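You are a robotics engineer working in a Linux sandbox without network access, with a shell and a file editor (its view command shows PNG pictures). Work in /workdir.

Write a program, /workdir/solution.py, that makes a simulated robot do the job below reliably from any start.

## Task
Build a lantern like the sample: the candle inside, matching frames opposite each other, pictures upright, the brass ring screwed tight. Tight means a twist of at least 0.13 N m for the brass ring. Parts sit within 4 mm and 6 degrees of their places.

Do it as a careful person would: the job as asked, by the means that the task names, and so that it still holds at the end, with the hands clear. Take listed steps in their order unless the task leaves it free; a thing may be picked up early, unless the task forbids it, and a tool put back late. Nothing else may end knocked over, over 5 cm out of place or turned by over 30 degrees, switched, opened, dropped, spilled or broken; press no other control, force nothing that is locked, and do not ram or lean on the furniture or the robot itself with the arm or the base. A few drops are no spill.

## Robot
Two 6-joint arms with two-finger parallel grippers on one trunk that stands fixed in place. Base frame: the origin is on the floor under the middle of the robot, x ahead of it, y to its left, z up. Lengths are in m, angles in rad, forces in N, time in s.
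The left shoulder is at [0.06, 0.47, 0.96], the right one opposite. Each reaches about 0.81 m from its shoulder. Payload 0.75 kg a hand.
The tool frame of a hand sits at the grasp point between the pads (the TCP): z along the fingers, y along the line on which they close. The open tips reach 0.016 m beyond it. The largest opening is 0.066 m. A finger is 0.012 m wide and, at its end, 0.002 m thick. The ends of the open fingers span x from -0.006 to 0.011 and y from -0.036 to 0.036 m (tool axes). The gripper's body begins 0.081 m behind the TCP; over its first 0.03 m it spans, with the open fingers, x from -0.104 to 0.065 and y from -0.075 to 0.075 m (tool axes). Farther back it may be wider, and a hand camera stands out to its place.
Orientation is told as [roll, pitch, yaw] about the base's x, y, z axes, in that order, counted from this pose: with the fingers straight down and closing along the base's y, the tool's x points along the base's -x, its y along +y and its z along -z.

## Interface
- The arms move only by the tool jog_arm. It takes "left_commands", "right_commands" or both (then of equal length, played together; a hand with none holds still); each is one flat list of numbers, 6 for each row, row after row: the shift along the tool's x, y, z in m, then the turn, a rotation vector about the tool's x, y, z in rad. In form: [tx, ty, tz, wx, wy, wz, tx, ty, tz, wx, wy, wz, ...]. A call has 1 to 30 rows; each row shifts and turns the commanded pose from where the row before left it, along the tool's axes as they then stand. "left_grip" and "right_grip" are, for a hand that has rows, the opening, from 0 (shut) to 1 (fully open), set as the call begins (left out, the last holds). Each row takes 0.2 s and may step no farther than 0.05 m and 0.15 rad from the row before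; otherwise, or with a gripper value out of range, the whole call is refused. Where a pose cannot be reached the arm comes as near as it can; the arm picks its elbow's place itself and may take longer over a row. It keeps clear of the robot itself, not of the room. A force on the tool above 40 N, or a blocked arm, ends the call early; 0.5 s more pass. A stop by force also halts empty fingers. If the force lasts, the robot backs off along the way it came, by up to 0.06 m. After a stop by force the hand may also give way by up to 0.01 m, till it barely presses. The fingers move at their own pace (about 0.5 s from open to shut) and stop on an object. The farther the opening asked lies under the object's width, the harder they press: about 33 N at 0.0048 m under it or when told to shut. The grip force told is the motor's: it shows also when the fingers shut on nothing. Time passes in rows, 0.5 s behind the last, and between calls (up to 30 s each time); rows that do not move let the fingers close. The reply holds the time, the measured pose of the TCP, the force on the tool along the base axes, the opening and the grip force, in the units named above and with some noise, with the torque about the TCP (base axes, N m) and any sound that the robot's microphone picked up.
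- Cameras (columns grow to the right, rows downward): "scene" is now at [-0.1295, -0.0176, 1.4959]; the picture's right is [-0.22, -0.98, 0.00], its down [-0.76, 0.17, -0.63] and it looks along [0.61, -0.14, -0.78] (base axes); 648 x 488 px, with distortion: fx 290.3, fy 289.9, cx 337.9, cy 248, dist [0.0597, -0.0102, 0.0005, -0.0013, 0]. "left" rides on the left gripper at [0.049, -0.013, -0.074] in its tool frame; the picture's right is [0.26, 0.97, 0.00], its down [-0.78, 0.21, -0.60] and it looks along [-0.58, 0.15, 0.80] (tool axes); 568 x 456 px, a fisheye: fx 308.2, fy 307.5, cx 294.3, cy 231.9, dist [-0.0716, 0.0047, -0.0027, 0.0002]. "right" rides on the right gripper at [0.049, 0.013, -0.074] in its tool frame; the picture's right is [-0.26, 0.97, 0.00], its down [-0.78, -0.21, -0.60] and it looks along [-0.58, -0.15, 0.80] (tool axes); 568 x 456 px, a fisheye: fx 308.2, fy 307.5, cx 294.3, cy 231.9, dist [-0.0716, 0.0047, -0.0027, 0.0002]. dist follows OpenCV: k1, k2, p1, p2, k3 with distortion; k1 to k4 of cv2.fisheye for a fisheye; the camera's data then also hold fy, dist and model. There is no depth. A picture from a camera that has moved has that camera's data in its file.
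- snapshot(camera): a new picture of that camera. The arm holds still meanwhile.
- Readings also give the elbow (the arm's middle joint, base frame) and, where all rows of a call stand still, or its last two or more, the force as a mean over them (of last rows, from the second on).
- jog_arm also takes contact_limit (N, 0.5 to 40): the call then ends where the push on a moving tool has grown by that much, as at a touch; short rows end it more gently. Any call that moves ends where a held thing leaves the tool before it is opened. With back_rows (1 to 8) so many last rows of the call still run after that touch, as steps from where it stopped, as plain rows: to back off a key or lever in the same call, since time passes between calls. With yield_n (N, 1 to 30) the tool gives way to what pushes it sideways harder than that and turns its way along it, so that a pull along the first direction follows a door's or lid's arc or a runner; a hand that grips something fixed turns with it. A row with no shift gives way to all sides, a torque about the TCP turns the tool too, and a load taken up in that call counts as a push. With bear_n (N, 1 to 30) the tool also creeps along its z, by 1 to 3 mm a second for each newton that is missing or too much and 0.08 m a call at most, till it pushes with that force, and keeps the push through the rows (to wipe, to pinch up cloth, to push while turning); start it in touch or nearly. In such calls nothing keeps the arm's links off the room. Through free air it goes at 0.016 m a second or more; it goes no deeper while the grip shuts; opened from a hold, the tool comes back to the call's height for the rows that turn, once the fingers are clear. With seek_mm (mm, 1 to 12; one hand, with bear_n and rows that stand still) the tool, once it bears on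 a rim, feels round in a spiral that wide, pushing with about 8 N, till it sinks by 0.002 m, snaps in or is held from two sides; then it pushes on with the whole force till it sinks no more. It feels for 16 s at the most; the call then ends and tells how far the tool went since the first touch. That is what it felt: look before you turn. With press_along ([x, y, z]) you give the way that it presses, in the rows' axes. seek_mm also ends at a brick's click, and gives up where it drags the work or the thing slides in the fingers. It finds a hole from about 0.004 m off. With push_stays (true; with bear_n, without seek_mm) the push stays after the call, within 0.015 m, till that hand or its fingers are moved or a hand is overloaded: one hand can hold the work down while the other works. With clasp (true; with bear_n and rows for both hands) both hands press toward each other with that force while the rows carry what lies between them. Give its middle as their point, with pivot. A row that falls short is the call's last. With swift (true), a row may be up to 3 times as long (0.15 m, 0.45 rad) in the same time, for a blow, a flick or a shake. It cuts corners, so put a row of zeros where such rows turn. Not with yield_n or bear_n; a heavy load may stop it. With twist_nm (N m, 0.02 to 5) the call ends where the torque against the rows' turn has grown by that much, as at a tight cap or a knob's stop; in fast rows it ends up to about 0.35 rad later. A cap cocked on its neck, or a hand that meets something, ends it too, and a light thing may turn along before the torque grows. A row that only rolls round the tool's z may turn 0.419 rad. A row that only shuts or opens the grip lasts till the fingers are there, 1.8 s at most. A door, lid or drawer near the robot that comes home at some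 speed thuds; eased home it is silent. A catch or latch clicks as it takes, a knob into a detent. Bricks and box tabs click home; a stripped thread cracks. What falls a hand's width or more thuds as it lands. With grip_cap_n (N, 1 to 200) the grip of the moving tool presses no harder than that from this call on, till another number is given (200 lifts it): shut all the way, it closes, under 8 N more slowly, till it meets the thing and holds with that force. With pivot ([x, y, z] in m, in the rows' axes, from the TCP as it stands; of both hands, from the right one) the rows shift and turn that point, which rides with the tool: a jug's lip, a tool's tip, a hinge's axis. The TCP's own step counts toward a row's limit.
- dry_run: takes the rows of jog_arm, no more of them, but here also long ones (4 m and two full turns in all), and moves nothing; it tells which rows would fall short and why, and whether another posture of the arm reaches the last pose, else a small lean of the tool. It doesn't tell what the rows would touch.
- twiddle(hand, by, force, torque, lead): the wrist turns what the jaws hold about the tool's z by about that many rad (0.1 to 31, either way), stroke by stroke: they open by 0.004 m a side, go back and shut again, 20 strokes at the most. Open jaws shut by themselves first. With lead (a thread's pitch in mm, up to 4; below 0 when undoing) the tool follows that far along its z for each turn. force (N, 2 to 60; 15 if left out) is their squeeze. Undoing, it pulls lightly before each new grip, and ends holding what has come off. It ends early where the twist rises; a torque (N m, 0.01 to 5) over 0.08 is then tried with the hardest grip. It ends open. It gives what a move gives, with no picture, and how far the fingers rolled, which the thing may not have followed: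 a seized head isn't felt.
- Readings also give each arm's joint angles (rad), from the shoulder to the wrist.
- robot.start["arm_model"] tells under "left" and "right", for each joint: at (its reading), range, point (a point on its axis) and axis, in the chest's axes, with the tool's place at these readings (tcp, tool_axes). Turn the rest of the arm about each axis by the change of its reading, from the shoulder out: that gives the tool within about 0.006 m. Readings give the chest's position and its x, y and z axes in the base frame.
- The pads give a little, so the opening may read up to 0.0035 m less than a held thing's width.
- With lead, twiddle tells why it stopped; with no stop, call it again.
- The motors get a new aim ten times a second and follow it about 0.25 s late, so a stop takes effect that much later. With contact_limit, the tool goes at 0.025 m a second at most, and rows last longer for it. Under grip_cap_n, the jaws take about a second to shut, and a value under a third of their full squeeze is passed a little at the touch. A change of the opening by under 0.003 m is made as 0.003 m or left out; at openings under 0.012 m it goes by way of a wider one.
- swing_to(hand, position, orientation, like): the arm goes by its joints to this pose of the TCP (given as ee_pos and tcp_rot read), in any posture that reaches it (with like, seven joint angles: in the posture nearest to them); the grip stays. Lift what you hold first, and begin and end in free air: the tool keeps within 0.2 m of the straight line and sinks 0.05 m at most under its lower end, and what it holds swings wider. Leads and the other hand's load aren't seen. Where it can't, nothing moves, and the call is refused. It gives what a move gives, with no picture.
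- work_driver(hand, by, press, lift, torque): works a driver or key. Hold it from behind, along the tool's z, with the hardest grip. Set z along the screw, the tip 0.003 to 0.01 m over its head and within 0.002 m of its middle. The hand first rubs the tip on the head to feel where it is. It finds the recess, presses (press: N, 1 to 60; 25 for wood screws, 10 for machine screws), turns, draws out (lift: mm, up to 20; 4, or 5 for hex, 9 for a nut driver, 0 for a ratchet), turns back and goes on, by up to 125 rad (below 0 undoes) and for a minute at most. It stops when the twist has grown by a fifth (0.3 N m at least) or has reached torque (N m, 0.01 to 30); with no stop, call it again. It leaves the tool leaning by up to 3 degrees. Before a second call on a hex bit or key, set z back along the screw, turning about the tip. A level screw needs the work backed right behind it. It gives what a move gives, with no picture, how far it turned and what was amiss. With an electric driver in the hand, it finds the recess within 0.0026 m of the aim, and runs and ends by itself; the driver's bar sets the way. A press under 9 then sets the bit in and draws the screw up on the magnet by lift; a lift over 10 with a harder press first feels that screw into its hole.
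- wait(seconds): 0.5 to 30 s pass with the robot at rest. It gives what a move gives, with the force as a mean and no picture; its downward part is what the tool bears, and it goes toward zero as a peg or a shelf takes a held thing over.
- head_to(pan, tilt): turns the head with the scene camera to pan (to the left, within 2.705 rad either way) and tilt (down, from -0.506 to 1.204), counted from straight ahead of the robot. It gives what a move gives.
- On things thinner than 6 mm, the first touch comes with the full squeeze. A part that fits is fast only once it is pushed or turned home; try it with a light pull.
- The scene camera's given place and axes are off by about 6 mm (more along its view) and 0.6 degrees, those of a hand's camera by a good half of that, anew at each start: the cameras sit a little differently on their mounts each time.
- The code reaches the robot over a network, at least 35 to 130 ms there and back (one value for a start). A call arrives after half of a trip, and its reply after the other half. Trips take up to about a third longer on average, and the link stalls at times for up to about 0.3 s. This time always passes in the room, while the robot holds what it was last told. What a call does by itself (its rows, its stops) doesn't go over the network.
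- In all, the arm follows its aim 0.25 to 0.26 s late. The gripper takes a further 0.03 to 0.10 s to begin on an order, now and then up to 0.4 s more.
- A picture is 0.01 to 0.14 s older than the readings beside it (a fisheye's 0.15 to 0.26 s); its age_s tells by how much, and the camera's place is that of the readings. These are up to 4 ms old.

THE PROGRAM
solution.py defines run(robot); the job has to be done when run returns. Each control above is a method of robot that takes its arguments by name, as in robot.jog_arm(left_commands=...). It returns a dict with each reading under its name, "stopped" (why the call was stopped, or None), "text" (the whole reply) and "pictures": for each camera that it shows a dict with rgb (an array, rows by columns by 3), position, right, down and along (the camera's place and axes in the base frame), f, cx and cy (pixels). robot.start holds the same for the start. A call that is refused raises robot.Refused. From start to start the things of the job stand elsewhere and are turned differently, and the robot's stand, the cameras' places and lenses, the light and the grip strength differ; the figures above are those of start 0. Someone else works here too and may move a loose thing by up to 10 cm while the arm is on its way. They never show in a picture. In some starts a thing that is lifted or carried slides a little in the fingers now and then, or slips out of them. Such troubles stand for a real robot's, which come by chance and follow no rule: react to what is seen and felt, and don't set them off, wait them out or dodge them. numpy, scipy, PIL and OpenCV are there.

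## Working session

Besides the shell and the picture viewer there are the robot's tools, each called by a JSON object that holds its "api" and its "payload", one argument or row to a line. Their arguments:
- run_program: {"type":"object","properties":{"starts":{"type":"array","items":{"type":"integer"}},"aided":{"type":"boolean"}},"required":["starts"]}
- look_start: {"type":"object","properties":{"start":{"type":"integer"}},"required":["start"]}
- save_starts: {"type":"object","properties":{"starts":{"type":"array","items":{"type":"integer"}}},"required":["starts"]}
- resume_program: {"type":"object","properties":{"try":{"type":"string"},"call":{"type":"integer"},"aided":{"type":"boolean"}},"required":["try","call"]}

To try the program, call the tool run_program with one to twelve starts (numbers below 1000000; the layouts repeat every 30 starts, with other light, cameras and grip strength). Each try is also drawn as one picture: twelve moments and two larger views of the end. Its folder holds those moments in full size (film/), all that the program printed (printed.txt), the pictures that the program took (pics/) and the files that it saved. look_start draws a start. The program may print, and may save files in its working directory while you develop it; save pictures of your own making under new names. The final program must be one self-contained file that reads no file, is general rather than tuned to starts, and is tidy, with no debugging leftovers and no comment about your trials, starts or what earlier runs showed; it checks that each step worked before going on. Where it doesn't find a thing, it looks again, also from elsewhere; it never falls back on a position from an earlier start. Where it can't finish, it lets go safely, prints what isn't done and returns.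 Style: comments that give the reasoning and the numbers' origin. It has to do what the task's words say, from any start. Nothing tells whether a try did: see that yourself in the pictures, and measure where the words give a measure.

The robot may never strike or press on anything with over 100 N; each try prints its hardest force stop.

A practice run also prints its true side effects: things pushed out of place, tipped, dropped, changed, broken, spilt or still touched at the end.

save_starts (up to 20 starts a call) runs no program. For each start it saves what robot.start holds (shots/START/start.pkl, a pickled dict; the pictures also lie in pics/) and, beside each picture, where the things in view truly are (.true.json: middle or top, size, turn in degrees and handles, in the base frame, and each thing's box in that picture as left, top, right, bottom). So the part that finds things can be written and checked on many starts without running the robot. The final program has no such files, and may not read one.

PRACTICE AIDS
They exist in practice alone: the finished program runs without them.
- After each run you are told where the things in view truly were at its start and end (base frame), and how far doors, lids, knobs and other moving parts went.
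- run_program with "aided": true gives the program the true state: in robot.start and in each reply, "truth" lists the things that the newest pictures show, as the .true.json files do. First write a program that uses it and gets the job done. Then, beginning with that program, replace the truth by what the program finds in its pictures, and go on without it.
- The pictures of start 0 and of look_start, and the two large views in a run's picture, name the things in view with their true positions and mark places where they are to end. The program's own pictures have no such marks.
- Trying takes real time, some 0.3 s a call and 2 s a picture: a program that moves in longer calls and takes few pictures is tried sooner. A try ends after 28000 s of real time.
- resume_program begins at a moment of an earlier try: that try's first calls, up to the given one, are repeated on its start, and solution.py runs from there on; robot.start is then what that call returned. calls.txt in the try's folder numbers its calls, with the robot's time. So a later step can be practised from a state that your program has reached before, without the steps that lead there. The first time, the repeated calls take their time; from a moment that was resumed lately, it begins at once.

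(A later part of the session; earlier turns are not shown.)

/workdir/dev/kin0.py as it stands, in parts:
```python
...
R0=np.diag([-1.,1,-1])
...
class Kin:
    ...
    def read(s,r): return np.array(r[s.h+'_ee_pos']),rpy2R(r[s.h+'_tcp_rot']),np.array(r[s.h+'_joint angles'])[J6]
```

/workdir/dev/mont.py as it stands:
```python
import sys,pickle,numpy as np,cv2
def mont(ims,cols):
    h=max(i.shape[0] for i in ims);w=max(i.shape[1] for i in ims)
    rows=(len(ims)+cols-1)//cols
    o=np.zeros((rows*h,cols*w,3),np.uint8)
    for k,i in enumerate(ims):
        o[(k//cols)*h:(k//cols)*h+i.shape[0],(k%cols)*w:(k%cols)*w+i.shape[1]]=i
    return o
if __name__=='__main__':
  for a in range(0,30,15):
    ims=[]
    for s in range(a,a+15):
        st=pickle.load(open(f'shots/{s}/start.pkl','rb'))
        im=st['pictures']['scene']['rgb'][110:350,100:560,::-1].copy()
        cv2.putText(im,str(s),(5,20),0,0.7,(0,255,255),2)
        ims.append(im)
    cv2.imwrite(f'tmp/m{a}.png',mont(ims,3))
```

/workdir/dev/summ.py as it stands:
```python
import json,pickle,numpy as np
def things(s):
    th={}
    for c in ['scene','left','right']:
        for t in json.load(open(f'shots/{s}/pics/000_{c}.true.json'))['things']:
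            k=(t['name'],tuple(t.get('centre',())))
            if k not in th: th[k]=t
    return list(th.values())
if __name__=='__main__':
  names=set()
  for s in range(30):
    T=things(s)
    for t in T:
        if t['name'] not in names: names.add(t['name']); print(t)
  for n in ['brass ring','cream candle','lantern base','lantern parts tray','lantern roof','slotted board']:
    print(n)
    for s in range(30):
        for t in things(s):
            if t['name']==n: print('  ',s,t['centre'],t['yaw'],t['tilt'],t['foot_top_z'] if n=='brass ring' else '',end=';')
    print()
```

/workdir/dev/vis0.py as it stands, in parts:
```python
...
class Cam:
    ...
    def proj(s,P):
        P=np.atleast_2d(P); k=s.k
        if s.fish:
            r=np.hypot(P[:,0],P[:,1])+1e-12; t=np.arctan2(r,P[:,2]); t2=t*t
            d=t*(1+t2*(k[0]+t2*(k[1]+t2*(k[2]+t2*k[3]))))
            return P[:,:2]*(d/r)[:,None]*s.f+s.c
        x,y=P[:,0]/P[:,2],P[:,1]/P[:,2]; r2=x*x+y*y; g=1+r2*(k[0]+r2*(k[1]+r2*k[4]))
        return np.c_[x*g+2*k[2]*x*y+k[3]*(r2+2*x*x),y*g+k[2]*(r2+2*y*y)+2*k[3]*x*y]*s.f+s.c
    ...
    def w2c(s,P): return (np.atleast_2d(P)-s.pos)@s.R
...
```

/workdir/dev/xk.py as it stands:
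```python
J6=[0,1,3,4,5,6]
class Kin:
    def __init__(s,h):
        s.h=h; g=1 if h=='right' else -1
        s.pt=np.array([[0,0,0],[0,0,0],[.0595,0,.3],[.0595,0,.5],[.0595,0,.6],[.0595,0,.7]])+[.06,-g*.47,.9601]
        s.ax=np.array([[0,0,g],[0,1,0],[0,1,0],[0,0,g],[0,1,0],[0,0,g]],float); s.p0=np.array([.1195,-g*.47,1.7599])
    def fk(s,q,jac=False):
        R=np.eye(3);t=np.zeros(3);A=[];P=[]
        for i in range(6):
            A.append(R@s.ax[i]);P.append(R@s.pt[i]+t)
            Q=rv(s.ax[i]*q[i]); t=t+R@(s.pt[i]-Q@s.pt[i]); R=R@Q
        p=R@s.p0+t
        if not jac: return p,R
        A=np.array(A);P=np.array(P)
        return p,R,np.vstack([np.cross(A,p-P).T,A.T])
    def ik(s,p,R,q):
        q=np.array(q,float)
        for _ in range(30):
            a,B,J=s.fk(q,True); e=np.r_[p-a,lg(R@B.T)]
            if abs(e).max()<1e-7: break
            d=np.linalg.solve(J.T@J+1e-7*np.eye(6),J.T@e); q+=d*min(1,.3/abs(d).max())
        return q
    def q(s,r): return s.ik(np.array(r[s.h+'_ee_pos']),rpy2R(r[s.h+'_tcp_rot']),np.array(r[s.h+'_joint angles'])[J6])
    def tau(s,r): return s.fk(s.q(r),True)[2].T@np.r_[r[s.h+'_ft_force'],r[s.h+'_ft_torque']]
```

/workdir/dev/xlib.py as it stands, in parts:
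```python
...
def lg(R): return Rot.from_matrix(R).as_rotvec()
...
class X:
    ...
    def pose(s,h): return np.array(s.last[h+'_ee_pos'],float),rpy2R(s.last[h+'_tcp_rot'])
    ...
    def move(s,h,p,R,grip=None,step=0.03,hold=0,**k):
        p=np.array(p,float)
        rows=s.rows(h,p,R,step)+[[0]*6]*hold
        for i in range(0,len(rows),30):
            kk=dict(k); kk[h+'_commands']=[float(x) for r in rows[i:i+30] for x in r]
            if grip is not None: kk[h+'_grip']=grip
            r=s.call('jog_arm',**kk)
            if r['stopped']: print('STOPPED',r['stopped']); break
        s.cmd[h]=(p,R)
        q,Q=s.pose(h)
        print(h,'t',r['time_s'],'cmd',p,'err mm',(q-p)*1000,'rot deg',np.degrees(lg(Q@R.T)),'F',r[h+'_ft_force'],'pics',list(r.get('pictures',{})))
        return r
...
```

```bash
cd /workdir
cat > tmp/t.py <<'E'
import sys; sys.path.insert(0,'dev')
from vis0 import *
from mont import mont
from summ import things
ims=[]
for s in (3,4,20,27,23,13):
    st=pickle.load(open(f'shots/{s}/start.pkl','rb')); c=Cam(st['pictures']['scene'])
    xs=np.arange(.85,.1,-.002); ys=np.arange(.7,-.75,-.002); Y,X=np.meshgrid(ys,xs)
    u=c.proj(c.w2c(np.c_[X.ravel(),Y.ravel(),0*X.ravel()+.75])).astype(np.float32).reshape(*X.shape,2)
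    im=cv2.remap(c.rgb,u[...,0],u[...,1],cv2.INTER_CUBIC)[...,::-1].copy()
    px=lambda x,y:(int((.7-y)/.002),int((.85-x)/.002))
    for x in np.arange(.2,.8,.1): cv2.putText(im,'%.1f-'%x,px(x-.006,.7),0,.4,(0,255,255))
    for y in np.arange(-.6,.7,.2): cv2.putText(im,'|%.1f'%y,px(.11,y),0,.4,(0,255,255))
    for g in(-1,1):
        for r in(.57,.66): cv2.circle(im,px(.06,g*.47),int(r/.002),(0,255,0) if r<.6 else (255,255,0),1)
    cv2.putText(im,str(s),(40,20),0,.7,(0,255,255),2)
    ims.append(im)
cv2.imwrite('tmp/a.png',mont(ims,2))
for s in range(30): print(s,[(t['name'][-5:],t['centre'][:2],t.get('yaw')) for t in things(s) if 'scrap' in t['name'] or 'roll' in t['name']])
E
python3 tmp/t.py
```

```text
0 [('scrap', [0.593, 0.171], -155.0)]
1 [('scrap', [0.493, 0.221], -155.0)]
2 [('scrap', [0.476, -0.368], 131.0)]
3 [('scrap', [0.476, -0.418], 131.0), ('scrap', [0.493, 0.121], -155.0)]
4 [('scrap', [0.593, 0.171], -155.0), ('scrap', [0.576, -0.368], 131.0)]
5 [('scrap', [0.493, 0.271], -155.0), ('scrap', [0.476, -0.268], 131.0)]
6 [('scrap', [0.643, 0.221], -155.0)]
7 [('scrap', [0.593, 0.171], -155.0)]
8 []
9 [('scrap', [0.493, 0.221], -155.0), ('scrap', [0.476, -0.318], 131.0)]
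10 [('scrap', [0.593, 0.271], -155.0)]
11 [('scrap', [0.526, -0.318], 131.0), ('scrap', [0.543, 0.221], -155.0)]
12 [('scrap', [0.576, -0.368], 131.0)]
13 [('scrap', [0.493, 0.221], -155.0)]
14 [('scrap', [0.576, -0.268], 131.0), ('scrap', [0.593, 0.271], -155.0)]
15 [('scrap', [0.493, 0.271], -155.0), ('scrap', [0.476, -0.268], 131.0)]
16 [('scrap', [0.476, -0.318], 131.0), ('scrap', [0.493, 0.221], -155.0)]
17 [('scrap', [0.493, 0.171], -155.0)]
18 [('scrap', [0.476, -0.218], 131.0)]
19 [('scrap', [0.476, -0.268], 131.0), ('scrap', [0.493, 0.271], -155.0)]
20 [('scrap', [0.643, 0.221], -155.0)]
21 [('scrap', [0.493, 0.171], -155.0)]
22 [('scrap', [0.626, -0.268], 131.0)]
23 [('scrap', [0.493, 0.321], -155.0), ('scrap', [0.476, -0.218], 131.0)]
24 [('scrap', [0.543, 0.271], -155.0), ('scrap', [0.526, -0.268], 131.0)]
25 [('scrap', [0.493, 0.271], -155.0)]
26 [('scrap', [0.493, 0.271], -155.0), ('scrap', [0.476, -0.268], 131.0)]
27 []
28 [('scrap', [0.476, -0.268], 131.0), ('scrap', [0.493, 0.271], -155.0)]
29 [('scrap', [0.493, 0.271], -155.0), (' roll', [0.59, 0.455], -70.0)]
```

View /workdir/tmp/a.png

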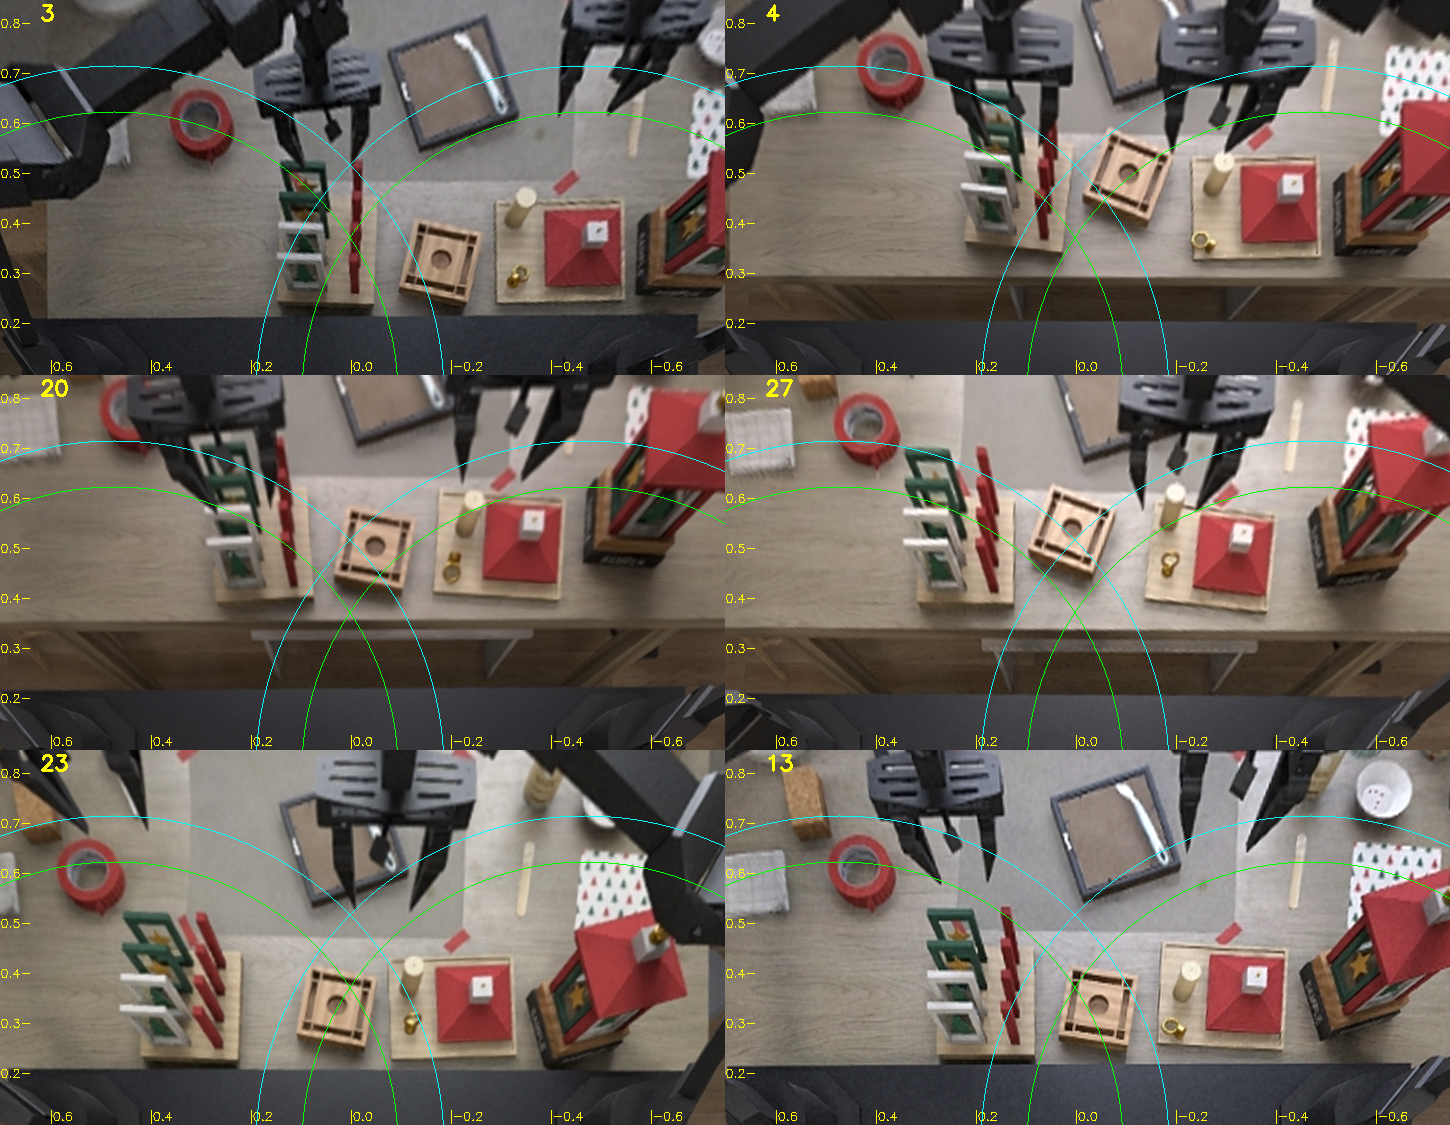

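```bash
cd /workdir; cat > tmp/t.py <<'E'
import sys; sys.path.insert(0,'dev')
import numpy as np
from summ import things
edge={s:.19 for s in range(30)}
for s in(0,4,7,10,12,14): edge[s]=.29
for s in(6,8,20,22,27): edge[s]=.34
for s in(11,24): edge[s]=.24
def wd(P,z,azs,al,sh):
    # P (...,2) ; azs (...,k)
    w=P[...,None,:]-.2*np.sin(al)*np.stack([np.cos(azs),np.sin(azs)],-1)-sh
    return np.sqrt((w**2).sum(-1)+(z+.2*np.cos(al)-.96)**2).min(-1)
L=np.array([.06,.47]);Rr=np.array([.06,-.47])
for s in range(30):
    T=things(s); b=[t for t in T if t['name']=='slotted board']
    if not b: continue
    b=b[0]; out=[]
    a=np.radians(b['yaw']); n=np.array([np.cos(a),np.sin(a)])
    for shift,al in((0,25),(0,35),(0,45),(.04,35)):
        al=np.radians(al)
        X,Y,W=np.meshgrid(edge[s]+np.arange(.075,.13,.005),np.arange(-.2,.2,.005),np.radians(np.arange(0,90,3)),indexing='ij')
        C=np.stack([X,Y],-1); worst=np.zeros(X.shape); ok=np.ones(X.shape,bool)
        for k in range(4):
            w=W+k*np.pi/2; d=np.stack([np.cos(w+np.pi/4),np.sin(w+np.pi/4)],-1)
            cor=C+d*.0962; ok&=(cor[...,0]>edge[s]-.01)&((cor-b['centre'][:2]-[0,shift])@n>.1)
            worst=np.maximum(worst,wd(C+d*.0707,.875,W[...,None]+np.arange(4)*np.pi/2,al,L))
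            worst=np.maximum(worst,wd(C+np.stack([np.cos(w),np.sin(w)],-1)*.05,.885,w[...,None]+np.array([1,3])*np.pi/2,al,L))
        roof=wd(C,.945,W[...,None]+np.arange(4)*np.pi/2,al,Rr)
        c=np.where(ok,np.maximum(worst,roof),9); i=np.unravel_index(c.argmin(),c.shape)
        out.append('%.3f/%.3f (%.2f %.2f %2.0f)'%(worst[i],roof[i],X[i],Y[i],np.degrees(W[i])))
    print(s,' | '.join(out))
E
python3 tmp/t.py
```

```text
0 0.606/0.487 (0.36 -0.04 87) | 0.585/0.456 (0.36 -0.04 84) | 0.571/0.421 (0.36 -0.04 81) | 0.553/0.484 (0.36 0.00 84)
1 0.539/0.449 (0.27 -0.01 78) | 0.518/0.414 (0.27 -0.01 75) | 0.504/0.382 (0.27 -0.01 75) | 0.485/0.448 (0.27 0.03 75)
2 0.568/0.424 (0.27 -0.04 78) | 0.547/0.389 (0.27 -0.04 75) | 0.534/0.357 (0.27 -0.04 75) | 0.510/0.422 (0.27 -0.00 75)
3 0.640/0.361 (0.27 -0.12 75) | 0.625/0.325 (0.27 -0.13 72) | 0.609/0.291 (0.27 -0.13 69) | 0.586/0.358 (0.27 -0.08 75)
4 0.619/0.474 (0.36 -0.05 84) | 0.599/0.446 (0.36 -0.05 84) | 0.583/0.411 (0.36 -0.06 81) | 0.564/0.474 (0.36 -0.01 84)
5 0.493/0.495 (0.27 0.04 78) | 0.466/0.466 (0.27 0.05 78) | 0.442/0.442 (0.27 0.06 75) | 0.466/0.466 (0.27 0.05 78)
6 0.570/0.568 (0.42 0.04 75) | 0.545/0.542 (0.42 0.05 78) | 0.524/0.521 (0.42 0.06 78) | 0.545/0.542 (0.42 0.05 78)
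7 0.611/0.484 (0.36 -0.04 87) | 0.595/0.449 (0.36 -0.05 84) | 0.578/0.421 (0.37 -0.05 81) | 0.559/0.484 (0.36 -0.00 87)
8 0.570/0.568 (0.42 0.04 75) | 0.545/0.542 (0.42 0.05 78) | 0.524/0.521 (0.42 0.06 78) | 0.545/0.542 (0.42 0.05 78)
9 0.525/0.467 (0.27 0.01 81) | 0.506/0.427 (0.27 0.00 75) | 0.489/0.394 (0.27 0.00 75) | 0.471/0.462 (0.27 0.04 78)
10 0.566/0.526 (0.36 0.01  0) | 0.547/0.498 (0.37 0.01 87) | 0.529/0.460 (0.36 0.01 84) | 0.520/0.518 (0.36 0.04 87)
11 0.563/0.478 (0.32 -0.01 84) | 0.546/0.438 (0.32 -0.02 81) | 0.526/0.405 (0.32 -0.02 78) | 0.510/0.469 (0.32 0.02 81)
12 0.602/0.491 (0.36 -0.03 87) | 0.580/0.459 (0.36 -0.03 84) | 0.567/0.432 (0.36 -0.03 84) | 0.549/0.488 (0.36 0.01 84)
13 0.544/0.445 (0.27 -0.02 78) | 0.523/0.410 (0.27 -0.02 75) | 0.509/0.378 (0.27 -0.02 75) | 0.489/0.443 (0.27 0.02 75)
14 0.540/0.544 (0.36 0.05 75) | 0.513/0.515 (0.36 0.05 75) | 0.491/0.489 (0.36 0.06 75) | 0.513/0.515 (0.36 0.05 75)
15 0.493/0.495 (0.27 0.04 78) | 0.466/0.466 (0.27 0.05 78) | 0.448/0.439 (0.27 0.05 78) | 0.466/0.466 (0.27 0.05 78)
16 0.544/0.445 (0.27 -0.02 78) | 0.523/0.410 (0.27 -0.02 75) | 0.509/0.378 (0.27 -0.02 75) | 0.489/0.443 (0.27 0.02 75)
17 0.573/0.420 (0.27 -0.05 78) | 0.553/0.388 (0.27 -0.05 75) | 0.539/0.350 (0.27 -0.05 72) | 0.517/0.420 (0.27 -0.01 75)
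18 0.493/0.495 (0.27 0.04 78) | 0.466/0.466 (0.27 0.05 78) | 0.442/0.442 (0.27 0.06 75) | 0.466/0.466 (0.27 0.05 78)
19 0.493/0.495 (0.27 0.04 78) | 0.466/0.466 (0.27 0.05 78) | 0.442/0.442 (0.27 0.06 75) | 0.466/0.466 (0.27 0.05 78)
20 0.613/0.539 (0.42 -0.01  0) | 0.593/0.514 (0.42 -0.01  0) | 0.577/0.482 (0.42 -0.02 87) | 0.561/0.541 (0.42 0.03  0)
21 0.593/0.407 (0.27 -0.07 78) | 0.576/0.367 (0.27 -0.07 72) | 0.556/0.334 (0.27 -0.07 72) | 0.537/0.397 (0.27 -0.03 75)
22 0.578/0.574 (0.42 0.03  3) | 0.558/0.545 (0.42 0.03  0) | 0.539/0.520 (0.42 0.03  0) | 0.545/0.542 (0.42 0.05 78)
23 0.493/0.495 (0.27 0.04 78) | 0.466/0.466 (0.27 0.05 78) | 0.442/0.442 (0.27 0.06 75) | 0.466/0.466 (0.27 0.05 78)
24 0.516/0.516 (0.32 0.04 66) | 0.488/0.490 (0.32 0.05 69) | 0.465/0.464 (0.32 0.06 72) | 0.488/0.490 (0.32 0.05 69)
25 0.493/0.495 (0.27 0.04 78) | 0.466/0.466 (0.27 0.05 78) | 0.448/0.439 (0.27 0.05 78) | 0.466/0.466 (0.27 0.05 78)
26 0.493/0.495 (0.27 0.04 78) | 0.466/0.466 (0.27 0.05 78) | 0.453/0.434 (0.27 0.05 78) | 0.466/0.466 (0.27 0.05 78)
28 0.493/0.495 (0.27 0.04 78) | 0.466/0.466 (0.27 0.05 78) | 0.442/0.442 (0.27 0.06 75) | 0.466/0.466 (0.27 0.05 78)
29 0.493/0.495 (0.27 0.04 78) | 0.466/0.466 (0.27 0.05 78) | 0.442/0.442 (0.27 0.06 75) | 0.466/0.466 (0.27 0.05 78)
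```

```bash
cd /workdir
cat > tmp/t.py <<'E'
import sys; sys.path.insert(0,'dev')
from kin0 import *
from mont import mont
exec(open('dev/xk.py').read().replace('class Kin','class K2'))
ims=[];D={'left':[],'right':[]}
for s in range(30):
    st=pickle.load(open(f'shots/{s}/start.pkl','rb'))
    for h in D:
        K=Kin(st,h); p,R=K2(h).fk(K.q0); c=Cam(st['pictures'][h])
        D[h].append(np.r_[(p-K.p0)*1000,lg(R@K.R0.T)*1000,K.R0.T@(c.pos-K.p0)*1000,lg(K.R0.T@c.R)*1000,c.f,c.c,c.rgb.shape[:2]])
    if s<24 and s>0: ims.append(cv2.resize(st['pictures']['left' if s%2 else 'right']['rgb'][...,::-1],(284,228),interpolation=cv2.INTER_AREA))
for h in D: a=np.array(D[h]); print(h,a.mean(0).round(2),a.std(0).round(2),sep='\n')
print([ (pickle.load(open(f'shots/{s}/start.pkl','rb'))['pictures']['scene']['f'],pickle.load(open(f'shots/{s}/start.pkl','rb'))['pictures']['scene']['rgb'].shape[1]) for s in range(0,30,3)])
cv2.imwrite('tmp/a.png',mont(ims,6))
E
python3 tmp/t.py
```

```text
left
[  -0.12    0.04    0.03   -0.      0.82   -0.81   48.58  -12.89  -73.77 -543.88 -418.61 1264.38  308.2   307.5   294.3   231.9   456.    568.  ]
[0.08 0.11 0.11 0.07 0.08 0.07 0.21 0.14 0.17 0.73 0.91 1.06 0.   0.   0.   0.   0.   0.  ]
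right
[  -0.09   -0.04    0.06    0.      0.81    0.8    48.55   12.7   -74.52 -448.31 -582.42 1759.4   308.2   307.5   294.3   231.9   456.    568.  ]
[0.1  0.11 0.1  0.07 0.06 0.08 0.39 0.48 0.17 0.79 0.98 1.03 0.   0.   0.   0.   0.   0.  ]
[(290.3, 648), (234.9, 648), (329.5, 648), (284.0, 648), (266.2, 648), (260.2, 648), (247.4, 648), (251.3, 648), (249.1, 648), (240.1, 648)]
```

View /workdir/tmp/a.png

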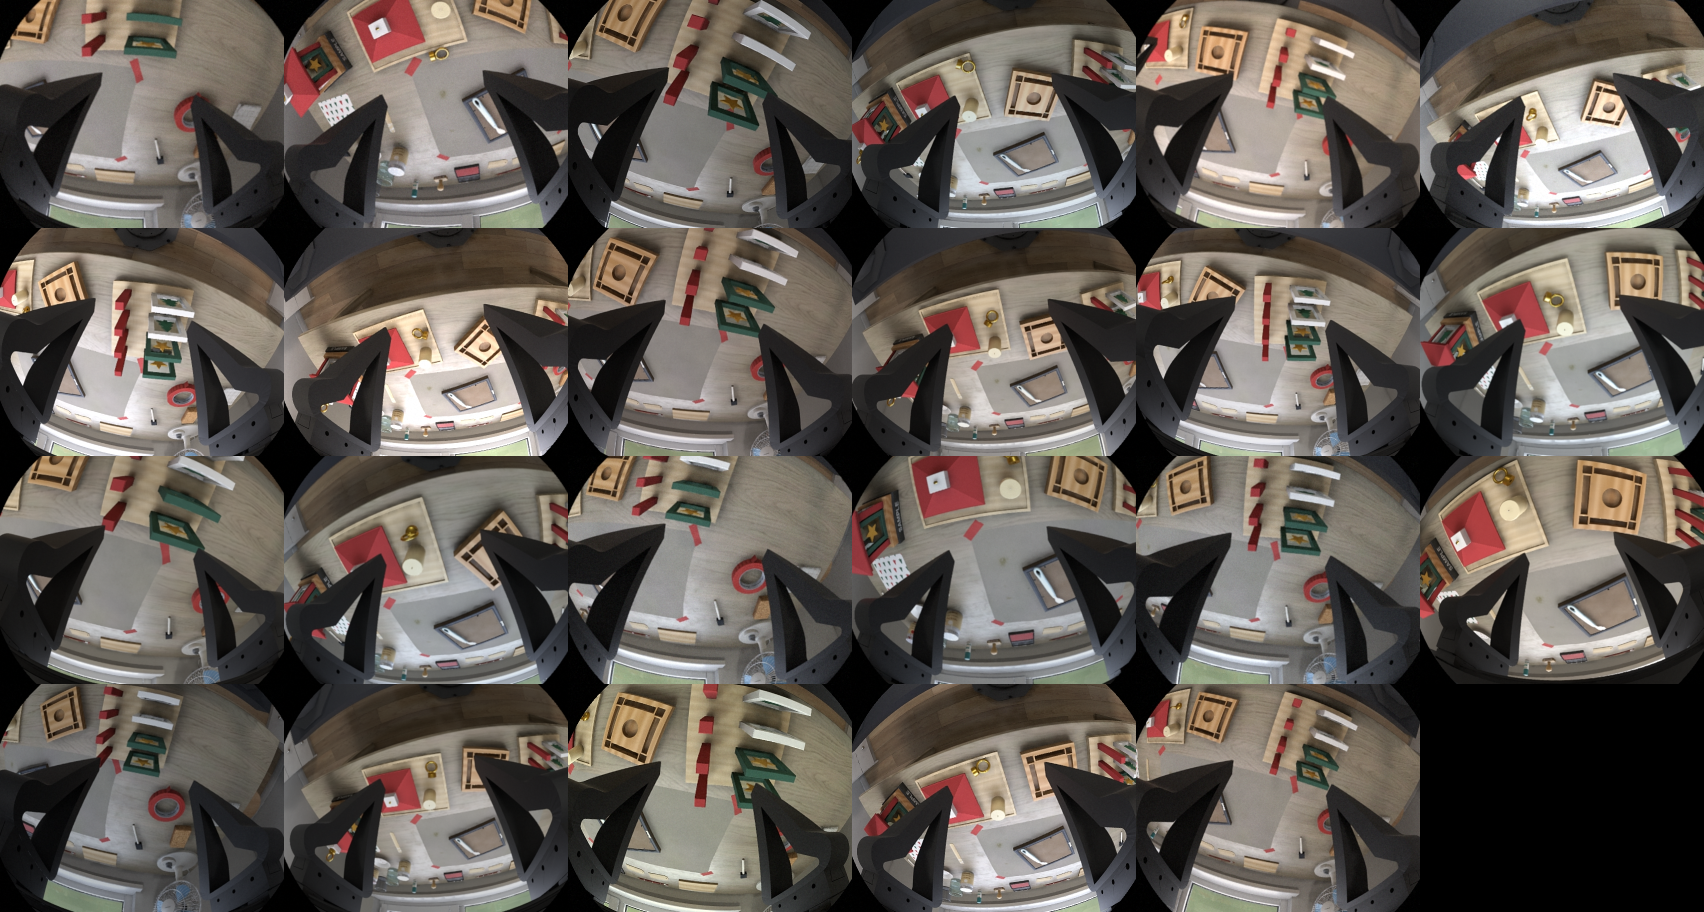

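```bash
cd /workdir && ls -la . dev tmp runs
```

```text
.:
total 44
drwxr-xr-x  8 agent agent 4096 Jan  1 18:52 .
drwxr-xr-x 22 root  root  4096 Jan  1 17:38 ..
drwxr-xr-x  2 agent agent 4096 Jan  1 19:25 dev
drwxr-xr-x  2 agent agent 4096 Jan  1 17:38 pics
drwxr-xr-x  6 agent agent 4096 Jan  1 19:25 runs
drwxr-xr-x 32 agent agent 4096 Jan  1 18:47 shots
-rw-r--r--  1 agent agent 4300 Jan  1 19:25 solution.py
drwxr-xr-x  3 agent agent 4096 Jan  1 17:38 start0
drwxr-xr-x  2 agent agent 4096 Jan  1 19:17 tmp

dev:
total 56
drwxr-xr-x 2 agent agent 4096 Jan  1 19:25 .
drwxr-xr-x 8 agent agent 4096 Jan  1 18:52 ..
-rw-r--r-- 1 agent agent 1275 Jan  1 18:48 e1.py
-rw-r--r-- 1 agent agent 1169 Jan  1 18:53 e2.py
-rw-r--r-- 1 agent agent  935 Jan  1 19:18 e3.py
-rw-r--r-- 1 agent agent 1143 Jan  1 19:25 e4.py
-rw-r--r-- 1 agent agent 3018 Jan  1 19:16 fit0.py
-rw-r--r-- 1 agent agent 1274 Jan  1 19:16 kin0.py
-rw-r--r-- 1 agent agent  460 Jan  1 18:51 m.py
-rw-r--r-- 1 agent agent  667 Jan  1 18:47 mont.py
-rw-r--r-- 1 agent agent  763 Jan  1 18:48 summ.py
-rw-r--r-- 1 agent agent 1727 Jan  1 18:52 vis0.py
-rw-r--r-- 1 agent agent 1166 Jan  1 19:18 xk.py
-rw-r--r-- 1 agent agent 1991 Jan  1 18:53 xlib.py

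runs:
total 24
drwxr-xr-x 6 agent agent 4096 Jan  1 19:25 .
drwxr-xr-x 8 agent agent 4096 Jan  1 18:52 ..
drwxr-xr-x 4 agent agent 4096 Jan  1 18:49 003_start0
drwxr-xr-x 4 agent agent 4096 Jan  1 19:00 004_start0
drwxr-xr-x 4 agent agent 4096 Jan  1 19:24 005_start0
drwxr-xr-x 4 agent agent 4096 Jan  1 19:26 006_start0

tmp:
total 9836
drwxr-xr-x 2 agent agent    4096 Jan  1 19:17 .
drwxr-xr-x 8 agent agent    4096 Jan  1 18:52 ..
-rw-r--r-- 1 agent agent 2446483 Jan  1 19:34 a.png
-rw-r--r-- 1 agent agent 2302338 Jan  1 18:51 b.png
-rw-r--r-- 1 agent agent 2638413 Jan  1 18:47 m0.png
-rw-r--r-- 1 agent agent 2580234 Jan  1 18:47 m15.png
-rw-r--r-- 1 agent agent   80300 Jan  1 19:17 o4.pkl
-rw-r--r-- 1 agent agent     916 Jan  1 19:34 t.py
```

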